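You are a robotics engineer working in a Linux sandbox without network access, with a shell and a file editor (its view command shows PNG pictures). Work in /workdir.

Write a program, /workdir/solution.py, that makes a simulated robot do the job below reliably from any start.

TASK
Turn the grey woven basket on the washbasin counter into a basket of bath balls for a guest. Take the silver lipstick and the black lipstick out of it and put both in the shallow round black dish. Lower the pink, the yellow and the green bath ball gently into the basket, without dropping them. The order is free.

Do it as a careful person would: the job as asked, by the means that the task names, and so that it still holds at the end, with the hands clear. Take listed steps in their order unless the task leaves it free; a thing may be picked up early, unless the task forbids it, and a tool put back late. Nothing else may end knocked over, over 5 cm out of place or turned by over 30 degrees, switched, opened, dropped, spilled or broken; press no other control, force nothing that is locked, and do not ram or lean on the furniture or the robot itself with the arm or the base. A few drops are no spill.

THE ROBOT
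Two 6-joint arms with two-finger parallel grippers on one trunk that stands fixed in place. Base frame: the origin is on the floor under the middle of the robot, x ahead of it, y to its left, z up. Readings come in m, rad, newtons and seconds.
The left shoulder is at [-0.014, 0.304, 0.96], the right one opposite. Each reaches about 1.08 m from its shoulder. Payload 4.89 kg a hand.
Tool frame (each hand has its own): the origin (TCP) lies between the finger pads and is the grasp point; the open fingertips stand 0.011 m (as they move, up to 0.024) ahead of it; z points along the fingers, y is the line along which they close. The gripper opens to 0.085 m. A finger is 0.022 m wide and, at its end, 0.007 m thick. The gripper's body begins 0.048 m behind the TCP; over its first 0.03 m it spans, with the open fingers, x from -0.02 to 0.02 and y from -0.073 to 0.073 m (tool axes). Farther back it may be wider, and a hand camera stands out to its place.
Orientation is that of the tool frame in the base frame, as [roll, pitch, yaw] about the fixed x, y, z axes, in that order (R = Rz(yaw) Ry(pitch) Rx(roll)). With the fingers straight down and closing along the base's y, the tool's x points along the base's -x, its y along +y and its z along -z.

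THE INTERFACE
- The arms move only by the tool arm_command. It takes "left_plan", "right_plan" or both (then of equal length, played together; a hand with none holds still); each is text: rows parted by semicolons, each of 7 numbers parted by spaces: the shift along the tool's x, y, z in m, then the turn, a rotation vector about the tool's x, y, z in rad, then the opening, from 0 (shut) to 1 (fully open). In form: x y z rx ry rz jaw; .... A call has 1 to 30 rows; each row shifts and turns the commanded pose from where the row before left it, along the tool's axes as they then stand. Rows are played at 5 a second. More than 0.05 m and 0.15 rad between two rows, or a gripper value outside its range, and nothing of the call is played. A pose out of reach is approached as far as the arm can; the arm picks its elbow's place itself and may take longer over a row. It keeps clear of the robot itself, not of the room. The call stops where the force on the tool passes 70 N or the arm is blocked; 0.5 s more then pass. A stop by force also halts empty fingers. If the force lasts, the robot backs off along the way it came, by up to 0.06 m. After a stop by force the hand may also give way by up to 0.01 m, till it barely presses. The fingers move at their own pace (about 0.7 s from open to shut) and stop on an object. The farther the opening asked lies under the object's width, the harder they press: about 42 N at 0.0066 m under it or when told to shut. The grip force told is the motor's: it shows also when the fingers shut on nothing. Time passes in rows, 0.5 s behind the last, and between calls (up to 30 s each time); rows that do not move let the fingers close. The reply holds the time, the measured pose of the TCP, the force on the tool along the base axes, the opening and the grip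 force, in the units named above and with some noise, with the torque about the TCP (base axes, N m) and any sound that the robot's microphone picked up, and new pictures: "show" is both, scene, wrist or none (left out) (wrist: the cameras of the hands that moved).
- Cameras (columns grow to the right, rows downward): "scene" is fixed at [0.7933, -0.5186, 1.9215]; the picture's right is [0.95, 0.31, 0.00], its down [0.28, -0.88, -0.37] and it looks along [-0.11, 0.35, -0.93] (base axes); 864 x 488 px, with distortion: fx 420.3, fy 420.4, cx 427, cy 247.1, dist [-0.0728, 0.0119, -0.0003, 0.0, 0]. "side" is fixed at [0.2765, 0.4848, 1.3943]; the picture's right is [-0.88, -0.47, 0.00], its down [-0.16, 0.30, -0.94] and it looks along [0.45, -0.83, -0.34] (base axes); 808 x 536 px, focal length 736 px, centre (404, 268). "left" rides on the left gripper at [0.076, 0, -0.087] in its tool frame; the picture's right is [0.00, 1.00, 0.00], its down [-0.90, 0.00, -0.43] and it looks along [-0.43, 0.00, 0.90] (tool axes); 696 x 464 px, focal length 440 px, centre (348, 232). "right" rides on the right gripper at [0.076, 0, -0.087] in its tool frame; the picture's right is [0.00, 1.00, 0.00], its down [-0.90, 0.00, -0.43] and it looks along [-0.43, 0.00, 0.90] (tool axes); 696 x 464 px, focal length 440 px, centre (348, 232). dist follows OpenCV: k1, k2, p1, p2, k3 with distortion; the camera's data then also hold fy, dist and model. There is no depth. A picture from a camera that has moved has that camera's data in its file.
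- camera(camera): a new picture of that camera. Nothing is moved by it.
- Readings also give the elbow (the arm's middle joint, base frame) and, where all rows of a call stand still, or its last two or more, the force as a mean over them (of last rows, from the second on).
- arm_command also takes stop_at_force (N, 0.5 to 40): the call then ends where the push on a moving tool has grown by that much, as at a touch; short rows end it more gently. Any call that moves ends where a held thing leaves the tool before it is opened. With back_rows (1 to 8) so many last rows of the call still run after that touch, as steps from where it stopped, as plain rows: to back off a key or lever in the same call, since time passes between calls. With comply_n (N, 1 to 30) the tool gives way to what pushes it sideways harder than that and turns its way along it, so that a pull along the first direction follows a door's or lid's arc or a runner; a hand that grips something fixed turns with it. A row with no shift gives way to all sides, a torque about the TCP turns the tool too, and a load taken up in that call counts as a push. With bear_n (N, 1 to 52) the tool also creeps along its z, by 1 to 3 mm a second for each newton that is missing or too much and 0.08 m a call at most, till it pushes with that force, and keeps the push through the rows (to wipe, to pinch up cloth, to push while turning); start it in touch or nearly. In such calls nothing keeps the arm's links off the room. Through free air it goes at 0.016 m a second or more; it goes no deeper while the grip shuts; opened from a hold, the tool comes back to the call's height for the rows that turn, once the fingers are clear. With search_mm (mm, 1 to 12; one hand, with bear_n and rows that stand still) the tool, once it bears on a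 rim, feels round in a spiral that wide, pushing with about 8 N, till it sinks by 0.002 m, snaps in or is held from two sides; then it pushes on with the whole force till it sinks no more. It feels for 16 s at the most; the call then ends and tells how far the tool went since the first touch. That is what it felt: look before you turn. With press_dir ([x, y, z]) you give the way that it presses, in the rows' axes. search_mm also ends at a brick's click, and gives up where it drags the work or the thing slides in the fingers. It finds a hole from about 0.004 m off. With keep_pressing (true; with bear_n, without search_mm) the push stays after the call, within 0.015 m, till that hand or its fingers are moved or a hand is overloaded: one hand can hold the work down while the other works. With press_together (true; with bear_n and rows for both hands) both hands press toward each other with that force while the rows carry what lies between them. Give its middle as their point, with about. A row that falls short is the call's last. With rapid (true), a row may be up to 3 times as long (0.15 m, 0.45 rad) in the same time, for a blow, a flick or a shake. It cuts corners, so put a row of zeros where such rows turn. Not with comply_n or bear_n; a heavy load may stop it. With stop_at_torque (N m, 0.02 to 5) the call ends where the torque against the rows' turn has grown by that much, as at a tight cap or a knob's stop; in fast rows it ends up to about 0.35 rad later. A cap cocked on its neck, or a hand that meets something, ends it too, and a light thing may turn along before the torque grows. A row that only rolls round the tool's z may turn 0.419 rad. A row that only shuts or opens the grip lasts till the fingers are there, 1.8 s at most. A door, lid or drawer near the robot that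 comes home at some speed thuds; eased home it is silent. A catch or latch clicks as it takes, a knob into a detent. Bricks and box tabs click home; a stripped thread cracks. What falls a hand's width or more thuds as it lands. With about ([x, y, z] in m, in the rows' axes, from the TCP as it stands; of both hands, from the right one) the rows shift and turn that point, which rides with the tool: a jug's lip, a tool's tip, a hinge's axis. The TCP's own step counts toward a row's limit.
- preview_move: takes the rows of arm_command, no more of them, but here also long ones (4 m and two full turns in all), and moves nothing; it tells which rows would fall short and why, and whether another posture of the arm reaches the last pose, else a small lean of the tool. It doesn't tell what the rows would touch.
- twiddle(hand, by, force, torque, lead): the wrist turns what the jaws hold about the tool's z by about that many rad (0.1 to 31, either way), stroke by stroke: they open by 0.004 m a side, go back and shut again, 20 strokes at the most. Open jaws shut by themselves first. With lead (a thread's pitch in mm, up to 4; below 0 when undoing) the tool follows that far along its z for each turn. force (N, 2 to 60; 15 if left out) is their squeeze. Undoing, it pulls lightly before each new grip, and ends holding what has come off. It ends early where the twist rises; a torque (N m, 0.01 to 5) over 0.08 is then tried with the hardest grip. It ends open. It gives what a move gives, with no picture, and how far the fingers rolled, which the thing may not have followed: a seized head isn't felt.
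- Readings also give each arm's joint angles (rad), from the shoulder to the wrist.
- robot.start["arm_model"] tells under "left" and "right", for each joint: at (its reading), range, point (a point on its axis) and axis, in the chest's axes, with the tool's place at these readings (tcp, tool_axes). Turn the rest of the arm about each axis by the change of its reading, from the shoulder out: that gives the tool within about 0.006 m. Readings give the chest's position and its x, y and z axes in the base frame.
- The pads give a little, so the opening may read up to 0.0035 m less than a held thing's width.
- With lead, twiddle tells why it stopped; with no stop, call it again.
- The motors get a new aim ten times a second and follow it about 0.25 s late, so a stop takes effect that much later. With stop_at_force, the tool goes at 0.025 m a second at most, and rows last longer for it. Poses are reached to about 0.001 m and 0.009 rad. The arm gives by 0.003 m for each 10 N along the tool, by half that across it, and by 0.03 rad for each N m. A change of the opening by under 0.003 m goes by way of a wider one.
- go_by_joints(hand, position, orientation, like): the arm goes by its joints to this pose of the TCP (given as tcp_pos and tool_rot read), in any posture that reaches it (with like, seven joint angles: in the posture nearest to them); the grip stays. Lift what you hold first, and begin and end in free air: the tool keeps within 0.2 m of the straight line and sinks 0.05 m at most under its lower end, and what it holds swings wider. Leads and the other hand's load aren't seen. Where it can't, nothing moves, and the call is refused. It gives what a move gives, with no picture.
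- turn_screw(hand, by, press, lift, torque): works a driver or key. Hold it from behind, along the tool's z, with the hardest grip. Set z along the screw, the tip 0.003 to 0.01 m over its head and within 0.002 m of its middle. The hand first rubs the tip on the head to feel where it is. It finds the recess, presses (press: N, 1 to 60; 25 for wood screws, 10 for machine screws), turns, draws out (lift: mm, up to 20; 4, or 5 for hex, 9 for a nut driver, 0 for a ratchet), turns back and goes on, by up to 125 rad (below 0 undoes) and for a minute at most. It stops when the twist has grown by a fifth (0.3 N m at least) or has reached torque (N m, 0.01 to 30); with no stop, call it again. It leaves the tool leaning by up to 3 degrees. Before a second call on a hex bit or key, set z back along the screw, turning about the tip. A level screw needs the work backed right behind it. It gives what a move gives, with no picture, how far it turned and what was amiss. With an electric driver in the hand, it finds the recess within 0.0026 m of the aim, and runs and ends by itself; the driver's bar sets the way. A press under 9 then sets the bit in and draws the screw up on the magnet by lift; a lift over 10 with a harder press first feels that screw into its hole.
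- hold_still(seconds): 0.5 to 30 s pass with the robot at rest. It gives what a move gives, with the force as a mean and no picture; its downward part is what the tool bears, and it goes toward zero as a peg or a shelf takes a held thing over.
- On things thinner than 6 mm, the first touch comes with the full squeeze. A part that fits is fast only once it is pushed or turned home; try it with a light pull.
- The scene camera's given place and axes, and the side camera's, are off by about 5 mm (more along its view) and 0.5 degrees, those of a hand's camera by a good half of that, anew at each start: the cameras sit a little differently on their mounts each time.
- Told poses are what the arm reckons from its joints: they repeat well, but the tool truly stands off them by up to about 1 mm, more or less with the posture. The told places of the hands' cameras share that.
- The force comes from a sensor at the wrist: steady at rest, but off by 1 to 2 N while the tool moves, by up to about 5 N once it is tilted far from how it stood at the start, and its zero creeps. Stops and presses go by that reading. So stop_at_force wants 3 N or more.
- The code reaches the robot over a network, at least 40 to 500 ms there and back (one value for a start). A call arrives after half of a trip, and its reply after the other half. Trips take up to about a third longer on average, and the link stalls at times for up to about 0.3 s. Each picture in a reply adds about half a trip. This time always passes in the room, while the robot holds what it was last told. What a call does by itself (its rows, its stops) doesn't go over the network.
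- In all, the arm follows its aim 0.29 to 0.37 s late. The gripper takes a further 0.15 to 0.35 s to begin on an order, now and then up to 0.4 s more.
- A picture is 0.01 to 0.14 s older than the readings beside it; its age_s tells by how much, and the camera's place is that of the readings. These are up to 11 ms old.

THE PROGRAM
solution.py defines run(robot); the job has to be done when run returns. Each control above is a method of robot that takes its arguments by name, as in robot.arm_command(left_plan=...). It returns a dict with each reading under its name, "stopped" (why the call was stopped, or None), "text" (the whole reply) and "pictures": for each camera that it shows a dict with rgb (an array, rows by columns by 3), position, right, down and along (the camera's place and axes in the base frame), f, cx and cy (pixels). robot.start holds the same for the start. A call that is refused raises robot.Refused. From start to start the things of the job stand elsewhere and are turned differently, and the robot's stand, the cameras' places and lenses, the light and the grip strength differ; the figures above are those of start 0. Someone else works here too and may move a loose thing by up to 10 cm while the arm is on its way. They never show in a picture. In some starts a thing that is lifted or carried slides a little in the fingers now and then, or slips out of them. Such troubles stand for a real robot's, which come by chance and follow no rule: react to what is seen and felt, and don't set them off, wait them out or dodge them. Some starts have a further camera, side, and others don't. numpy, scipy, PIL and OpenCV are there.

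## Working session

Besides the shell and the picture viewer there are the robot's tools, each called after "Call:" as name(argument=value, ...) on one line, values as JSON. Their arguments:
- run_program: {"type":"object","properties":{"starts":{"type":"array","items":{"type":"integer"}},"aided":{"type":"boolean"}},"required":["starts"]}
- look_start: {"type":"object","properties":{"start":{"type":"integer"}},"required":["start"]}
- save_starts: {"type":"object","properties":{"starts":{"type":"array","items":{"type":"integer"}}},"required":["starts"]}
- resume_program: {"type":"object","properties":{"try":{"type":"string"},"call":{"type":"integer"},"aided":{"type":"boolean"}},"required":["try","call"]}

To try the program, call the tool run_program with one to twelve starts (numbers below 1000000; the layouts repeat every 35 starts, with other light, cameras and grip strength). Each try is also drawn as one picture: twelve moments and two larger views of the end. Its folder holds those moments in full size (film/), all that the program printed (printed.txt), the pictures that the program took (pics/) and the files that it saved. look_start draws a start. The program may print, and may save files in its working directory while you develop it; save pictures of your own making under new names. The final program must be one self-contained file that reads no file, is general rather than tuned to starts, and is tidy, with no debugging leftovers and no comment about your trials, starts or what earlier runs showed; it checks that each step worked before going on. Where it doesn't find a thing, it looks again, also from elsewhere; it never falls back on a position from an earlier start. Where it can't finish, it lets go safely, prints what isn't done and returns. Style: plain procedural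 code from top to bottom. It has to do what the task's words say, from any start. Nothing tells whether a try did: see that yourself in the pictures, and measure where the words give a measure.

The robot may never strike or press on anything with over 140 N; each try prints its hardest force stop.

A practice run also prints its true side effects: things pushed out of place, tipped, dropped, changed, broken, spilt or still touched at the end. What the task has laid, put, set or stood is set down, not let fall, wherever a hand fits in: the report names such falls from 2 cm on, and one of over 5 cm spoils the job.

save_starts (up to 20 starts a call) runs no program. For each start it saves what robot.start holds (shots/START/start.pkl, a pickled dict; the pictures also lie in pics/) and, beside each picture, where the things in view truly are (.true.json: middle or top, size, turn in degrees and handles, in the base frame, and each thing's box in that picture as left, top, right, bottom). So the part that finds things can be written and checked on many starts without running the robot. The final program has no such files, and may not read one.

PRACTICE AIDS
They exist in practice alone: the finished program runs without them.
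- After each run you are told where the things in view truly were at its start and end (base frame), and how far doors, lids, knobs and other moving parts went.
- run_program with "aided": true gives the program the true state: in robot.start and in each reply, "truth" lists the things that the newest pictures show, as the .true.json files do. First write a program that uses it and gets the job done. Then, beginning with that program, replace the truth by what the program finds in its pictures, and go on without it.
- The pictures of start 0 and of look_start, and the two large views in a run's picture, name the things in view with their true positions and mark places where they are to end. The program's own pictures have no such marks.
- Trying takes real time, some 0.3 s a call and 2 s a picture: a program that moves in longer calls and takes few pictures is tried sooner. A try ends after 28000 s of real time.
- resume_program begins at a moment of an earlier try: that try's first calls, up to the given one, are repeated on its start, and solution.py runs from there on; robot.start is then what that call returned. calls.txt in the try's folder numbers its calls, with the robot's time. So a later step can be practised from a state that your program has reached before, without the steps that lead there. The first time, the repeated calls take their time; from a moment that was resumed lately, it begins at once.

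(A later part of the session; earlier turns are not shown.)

```bash
cd /workdir; ls runs/018_start60; cat runs/018_start60/log.txt | cut -c1-220 | head -150
```

```text
calls.txt
film
film.png
log.txt
looks.pkl
pics
printed.txt
solution.py
start.pkl
#1 camera scene
== survey
#2 t8.2 cpu2 arm r [0.7976, -0.3071, 1.1853] [180.0, -15.0, -45.0] F [0.8, -0.1, -1.3] w 0.0852 
#3 camera right
    saw[1] s 2 s 52 b 2 bk 2 b 2 b 3 s 2 s 52 posts 0 MISSING ['dish', 'lipstick']  1.5s
#4 t12.0 cpu4 arm r [0.781, -0.2761, 1.0535] [-180.0, -15.0, -45.0] F [0.8, 0.0, -1.1] w 0.0852 
#5 camera right
    saw[2] s 2 s 2 b 2 bk 1 b 1 b 2 s 2 s 2 posts 0 MISSING ['dish']  0.6s
#6 t15.2 cpu5 arm r [0.8836, -0.4023, 1.0651] [180.0, -15.0, -45.0] F [0.2, -0.4, -1.3] w 0.0852 
#7 camera right
    saw[3] s 3 di 1 s 2 b 2 bk 2 b 1 b 2 s 2 s 3 posts 1   0.5s
    freedom 450  2s
== pick_up plan_stick
    plan_stick right [ 0.8296 -0.2942  0.9281] lean 10 cost 1.74   1.8s
#8 t22.7 cpu10 arm r [0.8837, -0.4021, 1.0649] [180.0, -15.0, -45.0] F [1.0, 0.0, -1.1] w 0.0341 
#9 t26.1 cpu10 arm r [0.8297, -0.2941, 0.9832] [-180.0, 10.0, -120.0] F [-0.1, -0.3, 0.2] w 0.0341 
#10 camera right
    saw[4] s 1 di 1 s 0 b 2 bk 1 b 1 b 2 s 1 s 0 posts 1   0.3s
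    plan_stick right [ 0.8281 -0.2927  0.9281] lean 10 cost 1.13   1.6s
#11 t29.8 cpu11 arm r [0.828, -0.2925, 0.9832] [-180.0, 10.0, -120.0] F [0.5, -0.2, 0.2] w 0.0341 
#12 t33.0 cpu11 arm r [0.828, -0.2926, 0.9314] [-180.0, 10.0, -120.0] F [0.3, 0.0, -0.1] w 0.0341 
#13 t34.4 cpu11 arm r [0.8281, -0.2928, 0.9279] [-180.0, 10.0, -120.0] F [0.3, -0.1, 0.0] w 0.0341 
#14 t36.2 cpu11 arm r [0.828, -0.2928, 0.9279] [-180.0, 10.0, -120.0] F [0.3, -0.1, 0.2] w 0.0208 
#15 t38.0 cpu12 arm r [0.8282, -0.2924, 0.9578] [-180.0, 10.0, -120.0] F [0.2, 0.0, -0.4] w 0.0208 
#16 t39.8 cpu12 arm r [0.8281, -0.2927, 1.028] [-180.0, 10.0, -120.0] F [0.0, -0.3, -0.3] w 0.0208 
== put_stick
#17 t44.0 cpu12 arm r [0.9094, -0.4187, 1.0283] [-180.0, 10.0, 140.0] F [0.2, -0.3, -1.4] w 0.0208 
#18 camera right
    saw[5] di 1 s 0 b 2 bk 1 b 1 b 2 s 0 posts 1   0.3s
#19 t46.1 cpu12 arm r [0.909, -0.4177, 1.028] [-180.0, 10.0, 140.0] F [0.4, -0.3, -1.6] w 0.0208 
#20 t50.3 cpu12 arm r [0.9097, -0.418, 0.9483] [-180.0, 10.0, 140.0] F [0.4, 0.0, -1.1] w 0.0208 
#21 camera right
    saw[6] di 2 s 0 b 2 bk 1 b 1 b 2 s 0 posts 1   0.5s
#22 t54.8 cpu12 arm r [0.9097, -0.4178, 0.9289] [-180.0, 10.0, 140.0] F [0.8, 0.0, 0.1] w 0.0208 ['stopped in row 13 (right hand): the force on the tool changed by as much as was asked; the commanded pose now ']
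#23 t56.6 cpu12 arm r [0.9097, -0.4178, 0.9289] [-180.0, 10.0, 140.0] F [0.4, -0.1, -0.7] w 0.0296 
#24 t58.4 cpu12 arm r [0.9093, -0.418, 0.9587] [-180.0, 10.0, 140.0] F [0.4, 0.0, -0.8] w 0.0296 
#25 t59.8 cpu12 arm r [0.9093, -0.418, 0.9829] [-180.0, 10.0, 140.0] F [0.2, -0.2, -1.2] w 0.0296 
#26 camera right
    saw[7] s 1 di 2 s 0 b 2 bk 1 b 1 b 2 s 1 s 0 posts 1   0.4s
    freedom 450  0s
== pick_up plan_stick
    plan_stick right [ 0.8167 -0.3395  0.9335] lean 18 cost 3.78   1.3s
#27 t64.4 cpu14 arm r [0.9093, -0.418, 0.9829] [-180.0, 10.0, 140.0] F [0.2, 0.0, -1.1] w 0.0276 
#28 t66.2 cpu14 arm r [0.8165, -0.3391, 0.983] [180.0, 18.0, 135.0] F [0.9, -0.5, -1.5] w 0.0276 
#29 camera right
    saw[8] s 1 di 2 s 1 b 2 bk 1 b 1 b 2 s 1 s 1 posts 1   0.4s
    plan_stick right [ 0.817  -0.3389  0.9335] lean 18 cost 3.07   1.3s
#30 t69.7 cpu16 arm r [0.8166, -0.3391, 0.9828] [180.0, 18.0, 135.0] F [0.9, -0.4, -1.5] w 0.0276 
#31 t72.7 cpu16 arm r [0.8167, -0.3388, 0.9369] [180.0, 18.0, 135.0] F [0.9, -0.3, -1.6] w 0.0276 
#32 t74.2 cpu16 arm r [0.8172, -0.3388, 0.9334] [180.0, 18.0, 135.0] F [0.6, -0.6, -2.0] w 0.0276 
#33 t76.0 cpu16 arm r [0.8173, -0.3388, 0.9334] [180.0, 18.0, 135.0] F [1.1, -0.5, -1.7] w 0.0208 
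#34 t77.8 cpu16 arm r [0.8175, -0.3389, 0.9634] [180.0, 18.0, 135.0] F [0.8, 0.0, -2.6] w 0.0208 
#35 t79.6 cpu16 arm r [0.8176, -0.3388, 1.0286] [-180.0, 18.0, 135.0] F [1.2, -0.3, -2.0] w 0.0208 
== put_stick
#36 t81.9 cpu16 arm r [0.9027, -0.4433, 1.0282] [-180.0, 18.0, 100.0] F [0.9, -0.6, -1.3] w 0.0208 
#37 camera right
    saw[9] s 1 di 1 b 2 bk 1 b 1 b 2 s 1 posts 1   0.4s
#38 t84.1 cpu17 arm r [0.9015, -0.4424, 1.0275] [-180.0, 18.0, 100.0] F [0.9, -0.6, -2.1] w 0.0208 
#39 t88.2 cpu17 arm r [0.902, -0.4424, 0.955] [-180.0, 18.0, 100.0] F [0.6, -0.4, -1.5] w 0.0208 
#40 camera right
    saw[10] s 1 di 2 b 2 bk 1 b 1 b 2 posts 1   0.3s
#41 t92.7 cpu17 arm r [0.902, -0.4418, 0.9344] [180.0, 18.0, 100.0] F [1.0, -0.5, -0.2] w 0.0208 ['stopped in row 14 (right hand): the force on the tool changed by as much as was asked; the commanded pose now ']
#42 t94.9 cpu17 arm r [0.902, -0.4418, 0.9344] [180.0, 18.0, 100.0] F [0.6, -0.1, -1.0] w 0.03 
#43 t96.7 cpu17 arm r [0.9017, -0.4417, 0.9643] [180.0, 18.0, 100.0] F [0.6, -0.1, -1.3] w 0.03 
#44 t97.9 cpu17 arm r [0.9018, -0.4424, 0.9821] [180.0, 18.0, 100.0] F [1.0, -0.6, -1.3] w 0.03 
#45 camera right
    saw[11] s 1 di 2 s 1 b 2 bk 1 b 1 b 2 s 1 s 1 posts 2   0.5s
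    freedom 450  0s
== pick_up plan_ball
    basket_place right [ 0.8036 -0.2996  0.8932] lean 0 cost 0.46 lift 0.0  0.2s
    plan_ball right [ 0.6667 -0.2654  0.8892] lean 0 cost 1.43   0.9s
#46 t102.2 cpu19 arm r [0.9018, -0.4421, 0.9822] [180.0, 18.0, 100.0] F [0.9, -0.4, -1.5] w 0.0699 
#47 t104.9 cpu19 arm r [0.6669, -0.2655, 0.9844] [180.0, 0.0, 105.0] F [0.2, -0.3, -0.4] w 0.0699 
#48 camera right
    saw[12] s 1 di 2 s 1 b 2 bk 43 b 1 b 2 s 1 s 1 posts 2   0.5s
    basket_place right [ 0.8036 -0.2996  0.8932] lean 0 cost 0.46 lift 0.0  0.3s
    plan_ball right [ 0.6662 -0.2629  0.8892] lean 0 cost 0.03   0.9s
#49 t108.0 cpu20 arm r [0.6662, -0.2625, 0.9829] [180.0, 0.0, 105.0] F [0.2, -0.4, 0.3] w 0.0699 
#50 t112.6 cpu20 arm r [0.6661, -0.2624, 0.8936] [-180.0, 0.0, 105.0] F [0.1, 0.2, -0.1] w 0.0699 
#51 t114.2 cpu20 arm r [0.6665, -0.2625, 0.8891] [180.0, 0.0, 105.0] F [0.1, 0.1, 0.0] w 0.0699 
#52 t116.9 cpu20 arm r [0.6664, -0.2625, 0.8892] [-180.0, 0.0, 105.0] F [0.3, 0.2, 0.0] w 0.0497 
#53 t118.8 cpu20 arm r [0.6663, -0.2627, 0.9187] [-180.0, 0.0, 105.0] F [0.2, 0.2, -1.0] w 0.0497 
#54 t120.8 cpu21 arm r [0.6663, -0.2625, 1.0029] [-180.0, 0.0, 105.0] F [0.3, -0.2, -0.9] w 0.0497 
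== put_ball
    basket_place right [ 0.8036 -0.2996  0.8932] lean 0 cost 0.46 lift 0.0  0.2s
#55 t123.0 cpu21 arm r [0.8039, -0.3001, 1.0025] [-180.0, -0.0, 81.0] F [0.1, 0.1, -0.8] w 0.0497 
#56 camera right
    saw[13] s 1 di 2 s 1 b 2 b 1 s 1 s 1 posts 2 MISSING ['basket']  1.2s
== recover 
Setback: the things are not where they were
#57 t126.5 cpu22 hold r [0.8039, -0.3003, 1.0022] [-180.0, -0.0, 81.0] F [0.2, -0.1, -0.6] w 0.0497 
== survey
#58 t129.1 cpu22 arm r [0.7657, -0.4113, 1.1688] [180.0, -30.0, 60.0] F [0.3, 1.0, 0.0] w 0.0497 
#59 camera right
    saw[14] s 3 di 7 s 3 b 3 bk 109 b 3 s 3 s 3 posts 2   1.0s
== put_ball
    basket_place right [ 0.9003 -0.4105  0.8931] lean 6 cost 1.48 lift 0.0  0.2s
#60 t133.7 cpu23 arm r [0.9007, -0.4107, 1.0022] [-174.0, 0.0, 107.0] F [0.0, 0.1, -0.8] w 0.0497 
#61 camera right
    saw[15] s 3 di 4 s 3 b 3 b 3 s 3 s 3 posts 2 MISSING ['basket']  0.9s
== recover 
Setback: the things are not where they were
#62 t136.8 cpu24 hold r [0.9004, -0.4108, 1.0026] [-174.0, 0.0, 107.0] F [-0.1, -0.6, -0.3] w 0.0497 
== survey
#63 t140.9 cpu24 arm r [0.7175, -0.348, 1.1696] [-180.0, -30.0, 15.0] F [1.1, 0.7, -2.7] w 0.0497 
#64 camera right
    saw[16] s 3 di 5 s 4 b 2 bk 3 b 3 s 3 s 4 posts 2   0.9s
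== put_ball
    basket_place right [ 0.8247 -0.3376  0.8932] lean 0 cost 0.44 lift 0.0  0.2s
#65 t144.9 cpu25 arm r [0.8246, -0.3376, 1.0031] [180.0, -0.0, 8.0] F [0.4, 0.4, -0.4] w 0.0497 
#66 camera right
    saw[17] s 2 di 5 s 2 b 2 bk 2 b 3 s 2 s 2 posts 2   0.4s
    basket_place right [ 0.8243 -0.3378  0.8932] lean 0 cost 0.03 lift 0.0  0.3s
#67 t147.3 cpu26 arm r [0.8246, -0.338, 1.0025] [-180.0, 0.0, 9.0] F [0.1, -0.1, -0.7] w 0.0497 
#68 t151.6 cpu26 arm r [0.8244, -0.3383, 0.9246] [-180.0, 0.0, 9.0] F [0.2, -0.1, -0.7] w 0.0497 
#69 t156.0 cpu26 arm r [0.8243, -0.338, 0.8934] [-180.0, 0.0, 9.0] F [0.3, -0.1, 0.5] w 0.0497 ['stopped in row 18 (right hand): the force on the tool changed by as much as was asked; the commanded pose now ']
#70 t157.8 cpu26 arm r [0.8243, -0.338, 0.8934] [-180.0, 0.0, 9.0] F [0.1, -0.4, 0.1] w 0.0536 
#71 t159.7 cpu26 arm r [0.824, -0.3379, 0.9235] [-180.0, 0.0, 9.0] F [0.5, -0.2, 0.0] w 0.0536 
#72 t161.3 cpu26 arm r [0.824, -0.3379, 0.9827] [-180.0, 0.0, 9.0] F [0.3, 0.1, 0.0] w 0.0536 
#73 t164.2 cpu26 arm r [0.7948, -0.389, 1.0213] [180.0, -30.0, 60.0] F [0.6, 1.1, 0.1] w 0.0536 
#74 camera right
    saw[18] s 2 di 4 s 2 b 2 bk 1 b 2 b 2 s 2 s 2 posts 2   0.4s
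    freedom 450  0s
    plan_push right [ 0.7908 -0.3321  0.9099] lean 8 cost 8.23   1.6s
== make_room 
#75 t169.2 cpu29 arm r [0.7949, -0.3892, 1.021] [180.0, -30.0, 60.0] F [0.5, 0.3, 0.2] w 0.0 
#76 t171.4 cpu29 arm r [0.7911, -0.3317, 0.983] [-172.0, 0.0, 81.0] F [-0.2, -0.2, 0.7] w 0.0 
#77 camera right
    saw[19] s 2 di 4 s 2 b 2 bk 2 b 2 b 1 s 2 s 2 posts 2   0.4s
    plan_push right [ 0.7902 -0.3322  0.9099] lean 8 cost 7.55   1.5s
#78 t175.1 cpu31 arm r [0.7901, -0.3324, 0.9832] [-172.0, -0.0, 81.0] F [0.2, -0.1, 0.7] w 0.0 
#79 t178.9 cpu31 arm r [0.7904, -0.3323, 0.9131] [-172.0, -0.0, 81.0] F [-0.1, -0.2, 1.1] w 0.0 
#80 t180.3 cpu31 arm r [0.7903, -0.3324, 0.9102] [-172.0, -0.0, 81.0] F [0.4, -0.5, 0.9] w 0.0 
#81 t184.4 cpu31 arm r [0.833, -0.339, 0.9105] [-172.0, -0.0, 81.0] F [-1.3, -0.4, 3.6] w 0.0 
#82 t185.6 cpu31 arm r [0.8314, -0.339, 0.9095] [-172.0, -0.0, 81.0] F [0.2, -0.4, 0.7] w 0.0 
#83 t187.4 cpu31 arm r [0.8315, -0.3392, 0.9396] [-172.0, -0.0, 81.0] F [0.3, -0.4, 0.4] w 0.0 
#84 t189.0 cpu31 arm r [0.8314, -0.3381, 0.9828] [-172.0, -0.0, 81.0] F [0.0, 0.0, 0.6] w 0.0 
#85 t191.1 cpu31 arm r [0.7901, -0.3648, 1.0306] [164.0, -14.0, 79.0] F [0.6, 0.3, -1.1] w 0.0 
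#86 camera right
    saw[20] s 2 di 4 s 2 b 2 bk 1 b 2 b 2 s 2 s 2 posts 2   1.3s
    freedom 450  0s
    plan_push right [ 0.8214 -0.3361  0.903 ] lean 8 cost 7.75   1.2s
== make_room 
#87 t196.4 cpu34 arm r [0.8224, -0.3357, 0.983] [-172.0, 0.0, 81.0] F [0.4, -0.2, 0.8] w 0.0 
#88 camera right
    saw[21] s 1 di 4 s 2 b 2 bk 1 b 2 b 2 s 1 s 2 posts 2   0.4s
    plan_push right [ 0.8213 -0.3362  0.903 ] lean 8 cost 6.94   1.2s
#89 t199.7 cpu35 arm r [0.8211, -0.3366, 0.9833] [-172.0, 0.0, 81.0] F [0.0, -0.7, 0.8] w 0.0 
#90 t203.9 cpu35 arm r [0.8214, -0.3367, 0.9071] [-172.0, 0.0, 81.0] F [0.0, -0.6, 0.8] w 0.0 
#91 t205.6 cpu35 arm r [0.8215, -0.3366, 0.903] [-172.0, 0.0, 81.0] F [0.1, -0.4, 0.9] w 0.0 
```

```bash
cd /workdir; cat src/a_head.py src/b1_match.py src/b2_shapes.py
```

```text
"""Empty the basket of its two lipsticks into the dish, then lower the three bath balls into it.

The counter is found in the fixed camera's picture and the loose things with a hand camera. Each
grasp, set-down and path is chosen by a search that keeps hand and arm clear of the room, and each
is looked at again just before it is made and checked afterwards. Lengths are in m, angles in rad.
"""
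from functools import lru_cache
from types import SimpleNamespace

import cv2
import numpy as np
from scipy.optimize import linear_sum_assignment
from scipy.sparse.csgraph import dijkstra
from scipy.spatial.transform import Rotation

UP = np.array([0.0, 0.0, 1.0])

# The furniture, in the counter's own frame: the origin is its back corner at the side wall,
# u points toward the mirror, v toward the side wall, and heights count from its top.
COUNTER_Z = 0.85
COUNTER_SIZE = (0.516, 0.98)
BASIN_MIDDLE, BASIN_RADII, BASIN_RIM = (-0.256, -0.489), (0.238, 0.270), 0.02
KEEP_OUT = np.array([
    [[0.0, -2.0, -1.0], [1.0, 2.0, 2.0]],         # mirror wall
    [[-0.36, 0.0, -1.0], [1.0, 2.0, 2.0]],        # side wall
    [[-1.2, -2.0, -1.0], [1.0, -0.96, 2.0]],      # far wall
    [[-0.555, 0.0, -1.0], [0.0, 2.0, 0.235]],     # shelf
    [[-0.48, -0.01, 0.22], [0.0, 2.0, 0.45]],     # what stands on the shelf
    [[-0.88, 0.10, 0.48], [0.0, 2.0, 2.0]],       # water heater
    [[-0.09, -0.33, 0.0], [0.0, 0.0, 0.195]],     # toiletries along the mirror
    [[-0.21, -0.53, 0.0], [0.0, -0.45, 0.13]],    # tap
], np.float32)

# The things of the job.
BASKET_INNER = np.array([0.0595, 0.0495])         # half length and half width
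BASKET_WALL, BASKET_HEIGHT = 0.0037, 0.088
FLOOR_Z, RIM_Z = COUNTER_Z + 0.004, COUNTER_Z + BASKET_HEIGHT
DISH_RADIUS, DISH_HEIGHT, POST_RADIUS, POST_HEIGHT = 0.0545, 0.022, 0.0045, 0.125
POST_PLACES = DISH_RADIUS * np.c_[np.cos(np.radians(range(0, 360, 3))), np.sin(np.radians(range(0, 360, 3)))]
BALL_RADIUS, BALL_MIDDLE = 0.025, 0.022           # a ball stands on a small flat
BALL_PROFILE = ((-1, -0.6, -0.35, 0, 0.33, 0.6, 1), (0.024, 0.0277, 0.0271, 0.0248, 0.0238, 0.0248, 0.024))
STICK_RADIUS, STICK_LENGTH, CAP_RADIUS, CAP_LENGTH = 0.0105, 0.072, 0.0102, 0.044
STICK_TOP_Z = FLOOR_Z + STICK_LENGTH
DISH_FLOOR_Z = COUNTER_Z + 0.005
BALL_TINTS = {"pink": (0.07, -0.17), "yellow": (-0.02, 0.08), "green": (-0.17, -0.045)}      # log R/G and G/B
COLOURS = tuple(BALL_TINTS)
SPOTS = (np.arange(-17, 18) * 0.002, np.arange(-12, 13) * 0.002)      # places for a ball along and across the basket
CORNER_SPOTS = np.array([(1, 1), (1, -1), (-1, 1), (-1, -1)]) * (BASKET_INNER - BALL_RADIUS)
SURVEY_POINTS = [(-0.29, -0.14, 0.44), (-0.16, -0.15, 0.32), (-0.42, -0.13, 0.3), (-0.4, -0.35, 0.4), (-0.3, -0.8, 0.4)]

BLURS = (1, 1.6, 3, 6)                            # edges are matched at these tolerances, in pixels
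GLARE = np.log(238)                               # a brighter pixel has lost its tint

# The hand.
FULL_OPENING = 0.085
CAMERA_PLACE = np.array([0.076, 0.0, -0.087])
STICK_OPENINGS, BALL_OPENINGS = (0.034, 0.028), (0.07, 0.06)
RELEASE_OPENING, RIM_OPENING = 0.054, 0.018
BALL_GRIP = 0.004                                 # how far the fingertips reach past a ball's middle
EMPTY_HOVER, BALL_HOVER, STICK_HOVER = RIM_Z + 0.045, RIM_Z + 0.065, RIM_Z + 0.09
LIFT_STEP = 0.00025                               # heights over the basket's floor are tabulated in these steps
ROOMY, SMALL_SHIFT = 450, 0.03                    # ways to let go that are plenty; a shift that needn't be undone
ROOM_MARGIN, ARM_MARGIN, PATH_MARGIN = 0.008, 0.012, 0.008


class Setback(Exception):
    """A step did not work out; the job looks again and goes on from what it sees."""


def unit(v):
    return v / np.linalg.norm(v, axis=-1, keepdims=True)


def at_height(xy, z):
    xy = np.asarray(xy, float)[..., :2]
    return np.concatenate([xy, np.broadcast_to(np.asarray(z, float)[..., None], xy.shape[:-1] + (1,))], -1)


def apart(a, b):
    """Distance as seen from above."""
    return np.linalg.norm(np.asarray(a)[..., :2] - np.asarray(b)[..., :2], axis=-1)


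def to_local(frame, points):
    """Base x and y in the axes of a frame (x, y, turn)."""
    c, s = float(np.cos(frame[2])), float(np.sin(frame[2]))
    x, y = points[..., 0] - float(frame[0]), points[..., 1] - float(frame[1])
    return np.stack([c * x + s * y, c * y - s * x], -1)


def to_base(frame, points):
    c, s = np.cos(frame[2]), np.sin(frame[2])
    points = np.asarray(points, float)
    x, y = points[..., 0], points[..., 1]
    return np.stack([frame[0] + c * x - s * y, frame[1] + s * x + c * y], -1)


def combinations(*values):
    return np.stack(np.meshgrid(*values, indexing="ij"), -1).reshape(-1, len(values))


def ring(count):
    angles = np.arange(count) * 2 * np.pi / count
    return np.stack([np.cos(angles), np.sin(angles)], -1)


def stands(stick):
    """Whether a lipstick, given by its bottom and its top, is upright."""
    return stick[1, 2] - stick[0, 2] > 0.9 * STICK_LENGTH


def in_basket(job, point):
    return job.basket is not None and np.all(np.abs(to_local(job.basket, point)) < BASKET_INNER + BASKET_WALL / 2, -1)


def in_dish(job, point):
    return job.dish is not None and apart(point, job.dish) < DISH_RADIUS - 0.008


# ---------------------------------------------------------------- matching outlines to pictures

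def read_view(picture, mounting=(0, 0, 0, 0)):
    """A picture made ready for matching. Pixels are complex numbers, and edges carry twice their angle."""
    axes = Rotation.from_euler("z", mounting[2]).as_matrix() @ [picture["right"], picture["down"], picture["along"]]
    rgb = picture["rgb"].astype(np.float32)
    slopes = []
    for blur in (1.2, 4.0):
        smooth = cv2.GaussianBlur(np.log(rgb + 70), (0, 0), blur)
        slopes.append((cv2.Sobel(smooth, -1, 1, 0) + 1j * cv2.Sobel(smooth, -1, 0, 1)) / 8)
    slope = np.sqrt(np.mean(slopes[0] ** 2, -1)) + 1e-9
    faint = max(2.0 * np.median(np.abs(slope)), 0.004)
    across, down = ((100 * part / faint).astype(np.int16) for part in (slope.real, slope.imag))
    ridges = cv2.Canny(across, down, 80, 80, L2gradient=True)
    crisp = np.maximum(np.mean((slopes[0] - slopes[1]) * slopes[0].conj(), -1).real / np.abs(slope), 0)
    edges = (ridges > 0) * crisp ** 2 / (crisp ** 2 + faint ** 2) * (slope / np.abs(slope)) ** 2
    parts = np.dstack([edges.real, edges.imag]).astype(np.float32)
    seen = np.zeros(rgb.shape[:2], np.uint8)
    seen[3:-3, 3:-3] = 1
    return SimpleNamespace(
        position=picture["position"] - np.delete(mounting, 2) @ axes, axes=axes.T, focal=picture["f"],
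        centre=picture["cx"] + 1j * picture["cy"],
        bend=np.zeros(2) if picture.get("dist") is None else picture["dist"][:2],
        edges={blur: (cv2.GaussianBlur(parts, (0, 0), blur) * 2.5 * blur).view(np.complex64)[..., 0] for blur in BLURS},
        colour=np.log(cv2.GaussianBlur(rgb, (0, 0), 1.5) + 4), seen=seen)


def pixels(view, points):
    local = (np.asarray(points, np.float32) - view.position.astype(np.float32)) @ view.axes.astype(np.float32)
    spot = (local[..., 0] + np.complex64(1j) * local[..., 1]) / np.maximum(local[..., 2], 0.001)
    square = np.minimum(np.abs(spot) ** 2, 3)
    return spot * (view.focal * (1 + square * (view.bend[0] + square * view.bend[1]))) + view.centre


def sample(image, spots):
    rows = np.clip(spots.imag + 0.5, 0, image.shape[0] - 1).astype(np.int32)
    return image[rows, np.clip(spots.real + 0.5, 0, image.shape[1] - 1).astype(np.int32)]


def pieces(*lines):
    """Cut lines, each given by its points, into straight pieces: an array of piece, end and coordinate."""
    return np.concatenate([np.stack([line[..., :-1, :], line[..., 1:, :]], -2) for line in lines], -3)


def circle(radii, count):
    return (radii * ring(count))[np.arange(count + 1) % count]


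def match(view, outlines, blur, past=False):
    """For many outlines: how well the parts in view lie on edges (1 at best), and what share is in view."""
    ends = pixels(view, outlines)
    middle, along = (ends[..., 0] + ends[..., 1]) / 2, ends[..., 1] - ends[..., 0]
    length = np.minimum(np.abs(along), view.focal) + 1e-6
    agreement = -(sample(view.edges[blur], middle) * (along.conj() / length) ** 2).real
    seen = sample(view.seen, middle) * length
    if past:
        seen *= view.open_to(outlines.mean(-2))
    whole = length.sum(-1)
    return np.sum(np.clip(agreement, -0.5, 1) * seen, -1) / (seen.sum(-1) + 0.1 * whole), seen.sum(-1) / whole


def fit(view, shape, seeds, steps, pixel, keep=1, past=False, least_share=0.0, pull=0.0, anchor=0.0):
    """Find the poses in which a shape fits the picture, best first, each with its score and its share in view.

    The best few seeds are improved in ever finer steps; pixel is the size of the first steps in the picture.
    With past, what the basket hides does not count. pull draws a pose toward the anchor.
    """
    def scores(poses, size):
        blur = min(BLURS, key=lambda value: abs(np.log(value / (0.6 * size))))
        parts = [match(view, shape(part), blur, past) for part in np.array_split(poses, len(poses) // 2000 + 1)]
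        score, share = np.concatenate(parts, 1)
        away = np.sum(((poses - anchor) / np.maximum(steps, 1e-6)) ** 2, -1)
        return score - np.maximum(least_share - share, 0) - pull * away, score, share

    if not len(seeds):
        return []
    seeds, steps, poses = np.atleast_2d(seeds), np.asarray(steps), []
    merit = scores(seeds, pixel)[0]
    while len(poses) < keep and np.isfinite(merit.max()):
        poses.append(seeds[np.argmax(merit)])
        merit[np.all(np.abs(seeds - poses[-1]) <= 2.5 * steps + 1e-9, -1)] = -np.inf
    poses, moves = np.array(poses), combinations(*([0, -1, 1] if step else [0] for step in steps)) * steps
    for scale in np.repeat(0.5 ** np.arange(max(np.log2(pixel), 0) + 2), 3):
        near = poses[:, None] + scale * moves
        merit = scores(near.reshape(-1, len(steps)), scale * pixel)[0].reshape(len(poses), -1)
        poses = near[np.arange(len(poses)), np.argmax(merit, 1)]
    merit, score, share = scores(poses, 2.5)
    return [SimpleNamespace(pose=poses[row], score=score[row], share=share[row]) for row in np.argsort(-merit)]


def moved_by(frames, outline):
    """An outline of local x, y and height, put in many frames (x, y, turn)."""
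    flat = to_base(frames.T[:, :, None, None], outline)
    return at_height(flat, outline[..., 2])


# ---------------------------------------------------------------- outlines

def pad_outline():
    """The edges of the open hand's fingers that its camera sees, in the tool frame."""
    lines = [((11, 44.1, -26), (11, 44.1, 5), 9), ((11, 49, -26), (11, 49, 5), 9), ((11, 52.6, -26), (11, 52.6, -7), 6),
             ((7, 42.6, 11), (-7, 42.6, 11), 5), ((-11, 42.6, 7), (-11, 42.6, -27), 7)]
    lines += 3 * [((11, 44, -26.8), (11, 48, -26.8), 3), ((11, 42, 7.3), (11, 48, 7.3), 4),
                  ((11, 49.3, -1.2), (11, 50.8, -1.2), 2), ((11, 42, -30.2), (11, 44.5, -30.2), 2)]
    lines = [np.linspace(*line) for line in lines] + 2 * [np.c_[np.full(5, 11), (50.8, -33.7) + 5.9 * ring(20)[:5]]]
    return pieces(*(line * (1, side, 1) / 1000 for line in lines for side in (1, -1)))


def counter_outline():
    """The basin and the four edges of the counter, about the basin's middle."""
    corners = np.array([(0, 0), (0, 1), (1, 1), (1, 0), (0, 0)]) * -np.array(COUNTER_SIZE) - BASIN_MIDDLE
    edges = [at_height(np.linspace(a, b, int(apart(a, b) / 0.025)), COUNTER_Z) for a, b in zip(corners, corners[1:])]
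    return pieces(*2 * [at_height(circle(np.array(BASIN_RADII), 64), COUNTER_Z + 0.008)], *edges)


def rim_outline(margin, count):
    """A rectangle round the basket's opening, without the rounded corners."""
    corners = np.array([(1, 1), (-1, 1), (-1, -1), (1, -1), (1, 1)]) * (BASKET_INNER + margin)
    sides = [np.linspace(0.94 * a + 0.06 * b, 0.06 * a + 0.94 * b, count + 1) for a, b in zip(corners, corners[1:])]
    return pieces(*at_height(sides, RIM_Z))


def basket_outlines(view, frames):
    """The rim's inner edge, and of each side the edge that stands out against what lies behind it."""
    inner = moved_by(frames, rim_outline(0, 12))
    outward = unit(np.cross(inner[..., 1:, :] - inner[..., :1, :], UP))
    far = np.sum((view.position - inner[..., :1, :]) * outward, -1, keepdims=True) < 0
    return np.concatenate([inner, inner + BASKET_WALL * far * outward], 1)


def discs(centres, axes, radii, count):
    """Circles about many centres, each square to its axis."""
    first = unit(np.cross(axes, (0.6, 0.8, 0.01)))
    spokes = circle(1, count)
    return centres[:, None] + np.reshape(radii, (-1, 1, 1)) * (spokes @ np.stack([first, np.cross(axes, first)], 1))


def sphere_rims(view, centres, radius):
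    sight = centres - view.position
    share = np.minimum(radius ** 2 / np.sum(sight ** 2, -1), 0.9)
    return discs(centres - share[:, None] * sight, unit(sight), radius * np.sqrt(1 - share), 32)


def ball_outlines(view, centres):
    """A bath ball is fuller toward its flat foot than toward its top."""
    spokes = (sphere_rims(view, centres, BALL_RADIUS) - centres[:, None]) / BALL_RADIUS
    radii = np.interp(spokes[..., 2], *BALL_PROFILE)
    return pieces(centres[:, None] + 0.0015 * UP + spokes * radii[..., None])


def rod_sides(view, starts, ends, radius, count):
    aside = radius * unit(np.cross(ends - starts, ends - view.position))
    return [np.linspace(starts + side * aside, ends + side * aside, count + 1, axis=1) for side in (1, -1)]


def stick_outlines(view, sticks):
    """The top and the sides of the caps of many lipsticks, each given by its bottom and its top."""
    tops, axes = sticks[:, 1], unit(sticks[:, 1] - sticks[:, 0])
    return pieces(discs(tops, axes, CAP_RADIUS, 20), *rod_sides(view, tops - CAP_LENGTH * axes, tops, CAP_RADIUS, 8))


def fallen_outlines(view, sticks):
    """The same with the sides and the end of the base, which show when a lipstick lies."""
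    bottoms, axes = sticks[:, 0], unit(sticks[:, 1] - sticks[:, 0])
    sides = rod_sides(view, bottoms, sticks[:, 1] - CAP_LENGTH * axes, STICK_RADIUS + 0.001, 5)
    end = np.linspace(sides[0][:, 0], sides[1][:, 0], 5, axis=1)
    return np.concatenate([stick_outlines(view, sticks), pieces(*sides, end)], 1)
```

```bash
cd /workdir; cat src/b3_see.py
```

```text
# ---------------------------------------------------------------- finding things

def pixel_size(view, z):
    """The width that a pixel covers at height z, about the middle of the picture."""
    return (view.position[2] - z) / max(-view.axes[2, 2], 0.5) / view.focal


def ground_spots(job, view, z, spacing):
    """The places at height z over the free part of the counter that every so many pixels show."""
    rows, columns = np.nonzero(view.seen[::spacing, ::spacing])
    spots = (spacing * (columns + 1j * rows) - view.centre) / view.focal
    rays = unit(np.c_[spots.real, spots.imag, np.ones(len(spots))] @ view.axes.T)
    rays = rays[rays[:, 2] < -0.6]
    places = view.position + rays * (z - view.position[2]) / rays[:, 2:]
    on_counter = np.all(to_local(job.counter, places) > np.negative(COUNTER_SIZE), -1) & (basin_gap(job, places) > 0)
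    return places[on_counter & (room_gap(job, places) > 0)]


def past_basket(job, view, points):
    """Whether the camera sees points past the walls of the basket."""
    if job.basket is None:
        return np.ones(points.shape[:-1], bool)
    to_rim = np.maximum(RIM_Z - points[..., 2:], 0) / (view.position[2] - points[..., 2:]) * (view.position - points)
    inside = [in_basket(job, points + share * to_rim) for share in (0, 0.5, 1)]
    return (inside[0] == inside[1]) & (inside[0] == inside[2])


def colours_at(view, points):
    """The colours at those points that are in view, as logarithms and against the colour of the counter."""
    spots = pixels(view, points)
    return sample(view.colour, spots)[(sample(view.seen, spots) > 0) & view.open_to(points)] - view.white


def share_of(tests):
    return np.sum(tests) / (len(tests) + 1)


def can_miss(job, view, point):
    """Whether a thing that does not show at this point counts as gone: it would be seen from well above.

    After repeated setbacks only a survey decides that, so that one poor view cannot block the job.
    """
    sight = view.position - point
    return (job.surveying or len(job.failed_poses) < 2) and 0.72 * np.linalg.norm(sight) < sight[2] < 0.5


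def hide(view, points):
    spots = pixels(view, points).ravel()
    hull = cv2.convexHull(np.c_[spots.real, spots.imag].astype(np.int32))
    cv2.fillConvexPoly(view.seen, hull, 0)
    cv2.polylines(view.seen, [hull], True, 0, 9)


def camera_mounting(reading, hand):
    """How far a hand's camera is shifted and rolled from its told place, from where it sees the open fingers."""
    place, turn = measured_pose(reading, hand)
    view = read_view(reading["pictures"][hand])
    outline = (place + pad_outline() @ turn.T - view.position) @ view.axes
    view.position, view.axes = np.zeros(3), np.eye(3)
    shifts = np.arange(-8, 9) * 0.0012
    pads = fit(view, lambda poses: moved_by(poses, outline) + poses[:, 3, None, None, None] * UP,
               combinations(shifts, shifts, [-0.008, 0, 0.008], shifts), [0.0012, 0.0012, 0.006, 0.0012], 4, keep=8)[0]
    return pads.pose if pads.score > 0.5 else np.zeros(4)


def find_counter(view):
    """The counter's frame from a picture of the room, or None: first the basin within reach, then the edges."""
    outline, pixel = counter_outline(), 0.012 * view.focal / (view.position[2] - COUNTER_Z)
    seeds = combinations(np.arange(0, 1.2, 0.012), np.arange(-1.2, 1.2, 0.012), headings(12)[:6])
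    basins = fit(view, lambda poses: moved_by(poses, outline[:64:2]), seeds[apart(seeds, (0, 0)) < 1.15],
                 [0.012, 0.012, 0.3], pixel, keep=8)
    seeds = [(*basin.pose[:2], np.arctan2(basin.pose[1], basin.pose[0]) + turn)
             for basin in basins for turn in np.radians(np.arange(-90, 90, 2))]
    best = fit(view, lambda poses: moved_by(poses, outline), seeds, [0.008, 0.008, 0.02], 0.7 * pixel, keep=10)[0]
    if best.score > 0.45 and best.share > 0.2:
        return np.r_[to_base(best.pose, np.negative(BASIN_MIDDLE)), best.pose[2]]
    return None


def see_counter(job, view):
    """Correct the counter's frame, which the fixed cameras give only roughly."""
    outline, shifts = counter_outline(), np.arange(-8, 9) * 0.005
    seeds = np.r_[to_base(job.counter, BASIN_MIDDLE), job.counter[2]] + combinations(shifts, shifts, 1.5 * shifts)
    best = fit(view, lambda poses: moved_by(poses, outline), seeds, [0.004, 0.004, 0.008],
               0.005 / pixel_size(view, COUNTER_Z), keep=8)[0]
    if best.score > 0.42 and best.share > 0.15:
        job.counter, job.doubt = np.r_[to_base(best.pose, np.negative(BASIN_MIDDLE)), best.pose[2]], 0.0


def basket_near(view, frame):
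    """The best fit of the basket near a frame, the score of its weakest side in view, and whether all sides show."""
    shifts = np.arange(-2, 3) * 0.003
    best = fit(view, lambda poses: basket_outlines(view, poses), frame + combinations(shifts, shifts, [0]),
               [0.001, 0.001, 0.015], 0.001 / pixel_size(view, RIM_Z), keep=9, pull=0.001, anchor=frame)[0]
    scores, shares = match(view, basket_outlines(view, best.pose[None]).reshape(2, 4, -1, 2, 3), 3)
    best.weakest, best.whole = np.min(scores.max(0), where=shares.min(0) > 0.5, initial=1), shares.min() > 0.25
    return best


def see_basket(job, view):
    def dark(best):
        return share_of(colours_at(view, moved_by(best.pose[None], rim_outline(-0.004, 8))[0, :, 0])[:, 0] < 0) > 0.55

    if job.basket is not None:
        best = basket_near(view, job.basket)
        if best.share > 0.55 and best.score > 0.33 and best.weakest > 0.3:
            trust = 1.0 if best.whole or apart(best.pose, job.basket) > 0.006 else 0.4
            job.basket = job.basket + trust * (best.pose - job.basket)
        elif best.share > 0.5 and can_miss(job, view, at_height(job.basket, RIM_Z)):
            if best.score < 0.25 or best.weakest < 0.15:
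                job.basket = None
    if job.basket is None:
        size, outline = 5 * pixel_size(view, RIM_Z), rim_outline(BASKET_WALL / 2, 5)
        seeds = [(x, y, turn) for x, y, _ in ground_spots(job, view, RIM_Z, 10) for turn in headings(60)[:30]]
        rough = fit(view, lambda poses: moved_by(poses, outline), seeds, [size, size, 0.05], 8,
                    keep=6, least_share=0.75)
        found = sorted((basket_near(view, each.pose) for each in rough), key=lambda best: -best.score)
        job.basket = next((best.pose for best in found
                           if best.share > 0.8 and best.score > 0.38 and best.weakest > 0.35 and dark(best)), None)


def see_dish(job, view):
    def dark(best):
        inside = colours_at(view, at_height(best.pose[:2] + (DISH_RADIUS - 0.009) * ring(32), rim))
        return share_of(inside[:, 1] < -0.5) > 0.5

    def shape(poses):
        return pieces(at_height(poses[:, None, :2] + circle(DISH_RADIUS, 48), rim))

    rim = COUNTER_Z + DISH_HEIGHT
    size = pixel_size(view, rim)
    if job.dish is not None:
        best = fit(view, shape, job.dish, [0.002, 0.002], 0.002 / size, past=True)[0]
        if best.score > 0.48 and best.share > 0.5 and dark(best):
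            job.dish = best.pose
        elif best.share > 0.5 and can_miss(job, view, at_height(job.dish, rim)):
            if best.score < 0.36 or not dark(best):
                job.dish = None
    if job.dish is None:
        job.post_votes = np.zeros((2, len(POST_PLACES)))
        seeds = ground_spots(job, view, rim, 5)[:, :2]
        found = fit(view, shape, seeds, [5 * size] * 2, 5, keep=4, past=True, least_share=0.5)
        job.dish = next((best.pose for best in found if best.score > 0.52 and best.share > 0.5 and dark(best)), None)
    if job.dish is not None:
        see_post(job, view)


def see_post(job, view):
    """Add up, for each place round the dish's rim, how much it looks like the foot of a dark upright post."""
    feet = at_height(job.dish + POST_PLACES, COUNTER_Z + DISH_HEIGHT + 0.005)
    tops = at_height(feet, COUNTER_Z + POST_HEIGHT - 0.005)
    score, share = match(view, pieces(*rod_sides(view, feet, tops, POST_RADIUS, 12)), 3, past=True)
    light = np.array([share_of(colours_at(view, line)[:, 1] > -0.2) for line in np.linspace(feet, tops, 12, axis=1)])
    weight = share * np.minimum(np.abs(pixels(view, tops) - pixels(view, feet)), 120)
    job.post_votes += weight * (score - light), weight
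    belief = (job.post_votes[0] + 20) / (job.post_votes[1] + 40)
    job.posts = list(job.dish + POST_PLACES[belief > belief.max() - 0.1])


def tint_misfits(colours):
    """How unlike each of the balls these colours are; under 1 is a match. Shade makes a colour warmer."""
    tints = -np.diff(colours, axis=-1)[..., None, :] - list(BALL_TINTS.values())
    return np.hypot(tints @ (0.88, -0.47) / 0.055, (tints @ (0.47, 0.88) - 0.05) / 0.15)


def ball_misfits(view, centre):
    """How unlike each of the balls a place looks. A ball is lighter than its surroundings; glare has no tint."""
    rings = [sphere_rims(view, centre[None], share * BALL_RADIUS)[0] for share in (0.3, 0.6, 0.85, 1.25)]
    face, around = colours_at(view, np.vstack(rings[:3])), colours_at(view, rings[3])
    if len(face) < 30 or share_of(around[:, 1] < np.percentile(face[:, 1], 70) - 0.15) < 0.4:
        return np.full(len(COLOURS), 9.0)
    face = face[(face[:, 1] > -0.9) & (face[:, 1] > np.percentile(face[:, 1], 70) - 0.5)]
    tinted = face[np.max(face + view.white, -1) < GLARE]
    if len(tinted) > 10:
        return np.median(tint_misfits(tinted), 0)
    return np.full(len(COLOURS), 0.9 if len(face) > 20 else 9.0)


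def see_balls(job, view):
    def shape(poses):
        return ball_outlines(view, poses)

    level = COUNTER_Z + BALL_MIDDLE
    spots, size = ground_spots(job, view, level + 0.003, 5), 5 * pixel_size(view, level)
    colours = sample(view.colour, pixels(view, spots))
    tinted = (tint_misfits(colours - view.white).min(-1) < 1) & (colours[:, 1] > view.white[1] - 0.5)
    spots = spots[tinted | (colours.max(-1) > GLARE)]
    seeds = np.vstack([spots + height * unit(view.position - spots) for height in (0, 0.012, 0.03)])
    found = fit(view, shape, seeds, [size, size, 0.003], 5, keep=10, past=True, least_share=0.4)
    found = [best for best in found if best.score > 0.5]
    shifts = combinations(np.arange(-4, 5) * 0.002, np.arange(-4, 5) * 0.002, [0, 0.006])
    for ball in job.balls.values():
        near = fit(view, shape, ball + shifts, [0.002, 0.002, 0.002], 5, past=True, pull=0.001, anchor=ball)
        found += [best for best in near if best.score > 0.33]
    centres, costs = [], []
    for best in sorted(found, key=lambda each: -each.score):
        misfits = ball_misfits(view, best.pose)
        alone = all(np.linalg.norm(best.pose - centre) > 0.035 for centre in centres)
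        if best.share > 0.45 and alone and misfits.min() < 1 and -0.02 < best.pose[2] - level < 0.07:
            centres.append(best.pose)
            costs.append([misfit - 0.5 * (name in job.balls and apart(best.pose, job.balls[name]) < 0.015)
                          + 9 * bool(job.load and job.load.colour == name) for name, misfit in zip(COLOURS, misfits)])
    for name, ball in list(job.balls.items()):
        in_view = match(view, shape(ball[None]), 1, past=True)[1][0] > 0.75
        if in_view and can_miss(job, view, ball) and ball_misfits(view, ball).min() > 1.3:
            del job.balls[name]
    for row, column in zip(*linear_sum_assignment(np.minimum(np.reshape(costs, (-1, len(COLOURS))), 2))):
        if costs[row][column] < 1.2:
            centre = centres[row]
            rest = FLOOR_Z + BALL_MIDDLE if in_basket(job, centre) else level
            if centre[2] < rest + 0.008 or not in_basket(job, centre):
                centre = centre + (rest - centre[2]) * (centre - view.position) / (centre - view.position)[2]
            job.balls = {name: ball for name, ball in job.balls.items() if apart(ball, centre) > 0.015}
            job.balls[COLOURS[column]] = centre


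def is_gold(colours):
    return colours[:, 0] - colours[:, 2] > 0.5


def golden(view, stick):
    """The share of a lipstick's base that shows gold."""
    axis = unit(stick[1] - stick[0])
    base = discs(stick[0] + np.linspace(0.003, 0.028, 12)[:, None] * axis, np.tile(axis, (12, 1)), STICK_RADIUS, 24)
    return share_of(is_gold(colours_at(view, base.reshape(-1, 3))))


def upright_sticks(job, view):
    """Fits of a standing lipstick. A weak fit gains from one at the same place that was seen from elsewhere."""
    def sticks(tops):
        return tops[:, None] - np.array([STICK_LENGTH * UP, 0 * UP])

    size = 4 * pixel_size(view, STICK_TOP_Z)
    found = fit(view, lambda poses: stick_outlines(view, sticks(poses)), ground_spots(job, view, STICK_TOP_Z, 4),
                [size, size, 0], 4, keep=8, past=True, least_share=0.6)
    for best in found:
        best.stick, sight = sticks(best.pose[None])[0], unit(view.position - best.pose)
        best.score += 0.2 * min(golden(view, best.stick) / 0.05, 1)
        if best.score > 0.52 and best.share > 0.6:
            if any(apart(top, best.pose) < 0.004 and sight @ way < 0.988 for top, way in job.sightings):
                best.score += 0.22
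            job.sightings.append((best.pose, sight))
    return found


def fallen_sticks(job, view):
    """Fits of a lying lipstick, with its base where the picture shows gold."""
    def sticks(poses):
        axes = at_height(np.c_[np.cos(poses[:, 2]), np.sin(poses[:, 2])], 0)
        ground = np.where(in_basket(job, poses) | in_dish(job, poses), FLOOR_Z, COUNTER_Z)
        bases = at_height(poses, ground + STICK_RADIUS)
        return bases[:, None] + np.array([[-0.014], [STICK_LENGTH - 0.014]]) * axes[:, None]

    spots = ground_spots(job, view, COUNTER_Z + 2 * STICK_RADIUS, 3)
    spots = spots[is_gold(sample(view.colour, pixels(view, spots)) - view.white)]
    spots = np.unique(np.round(spots / 0.004), axis=0) * 0.004
    seeds = [(x, y, heading) for x, y, _ in spots for heading in headings(48)]
    found = fit(view, lambda poses: fallen_outlines(view, sticks(poses)), seeds, [0.002, 0.002, 0.06],
                0.003 / pixel_size(view, COUNTER_Z), keep=8, past=True, least_share=0.6)
    for best in found:
        best.stick = sticks(best.pose[None])[0]
        best.score += 0.45 * golden(view, best.stick) - 0.05
    return found


def see_sticks(job, view):
    def good(found):
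        found = sorted(found, key=lambda best: -best.score)
        return [best.stick for best in found if best.score > 0.74 and best.share > 0.6]

    def touching(a, b):
        return rod_gap(np.linspace(*a, 5), *b).min() < 0.016

    wanted = "lipstick" in missing(job) or not all(map(stands, job.sticks))
    fallen, kept = good(fallen_sticks(job, view)) if wanted else [], []
    for stick in job.sticks:
        best = fit(view, lambda poses: stick_outlines(view, stick + poses[:, None]), np.zeros(3), [0.002, 0.002, 0],
                   0.002 / pixel_size(view, STICK_TOP_Z), past=True)[0]
        if not stands(stick) and (anew := [each for each in fallen if touching(each, stick)]):
            kept.append(anew[0])
        elif best.score > 0.52 and best.share > 0.6:
            kept.append(stick + best.pose)
        elif best.score > 0.38 or best.share < 0.8 or golden(view, stick) > 0.5 or not can_miss(job, view, stick[1]):
            kept.append(stick)
    job.sticks = kept
    for stick in fallen + good(upright_sticks(job, view)) if "lipstick" in missing(job) else []:
        if "lipstick" in missing(job) and not any(touching(stick, other) for other in job.sticks):
            job.sticks.append(stick)
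    if "lipstick" not in missing(job):
        job.sightings = []


def look(job):
    """Take a picture with the working hand, and bring what is known of the things up to date."""
    view = read_view(job.robot.camera(camera=job.hand)["pictures"][job.hand], job.mountings[job.hand])
    place, turn = measured_pose(job.reading, job.hand)
    width = job.reading[job.hand + "_opening"]
    finger = finger_points(round(width, 3))
    pad = combinations([-0.011, 0.011], [width / 2], [tip_ahead(width), -0.035])
    for side in (1, -1):
        hide(view, place + np.vstack([finger[finger[:, 1] > 0], pad]) * (1, side, 1) @ turn.T)
    if job.load:
        hide(view, sphere_rims(view, place + job.load.spheres[:, :3] @ turn.T, job.load.spheres[0, 3] + 0.004))
    if job.doubt:
        see_counter(job, view)
    view.open_to = lambda points: past_basket(job, view, points)
    ground = ground_spots(job, view, COUNTER_Z, 8)
    colours = sample(view.colour, pixels(view, ground[view.open_to(ground)]))
    if len(colours) > 150:
        job.whites[job.hand].append(np.percentile(colours, 60, axis=0))
    whites = np.array(job.whites[job.hand] or [np.percentile(view.colour, 60, axis=(0, 1))])
    view.white = np.median(whites - whites[:, 1:2], 0) + whites[-1, 1]
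    for see in (see_basket, see_dish, see_balls, see_sticks):
        see(job, view)


def first_look(job):
    """Calibrate the hand cameras and find the counter, with any camera that shows it."""
    job.mountings = {hand: camera_mounting(job.robot.start, hand) for hand in job.arms}
    for camera in 2 * [name for name in ("scene", "side", "right", "left") if name in job.robot.start["pictures"]]:
        job.counter = find_counter(read_view(job.robot.camera(camera=camera)["pictures"][camera]))
        if job.counter is not None:
            return
```

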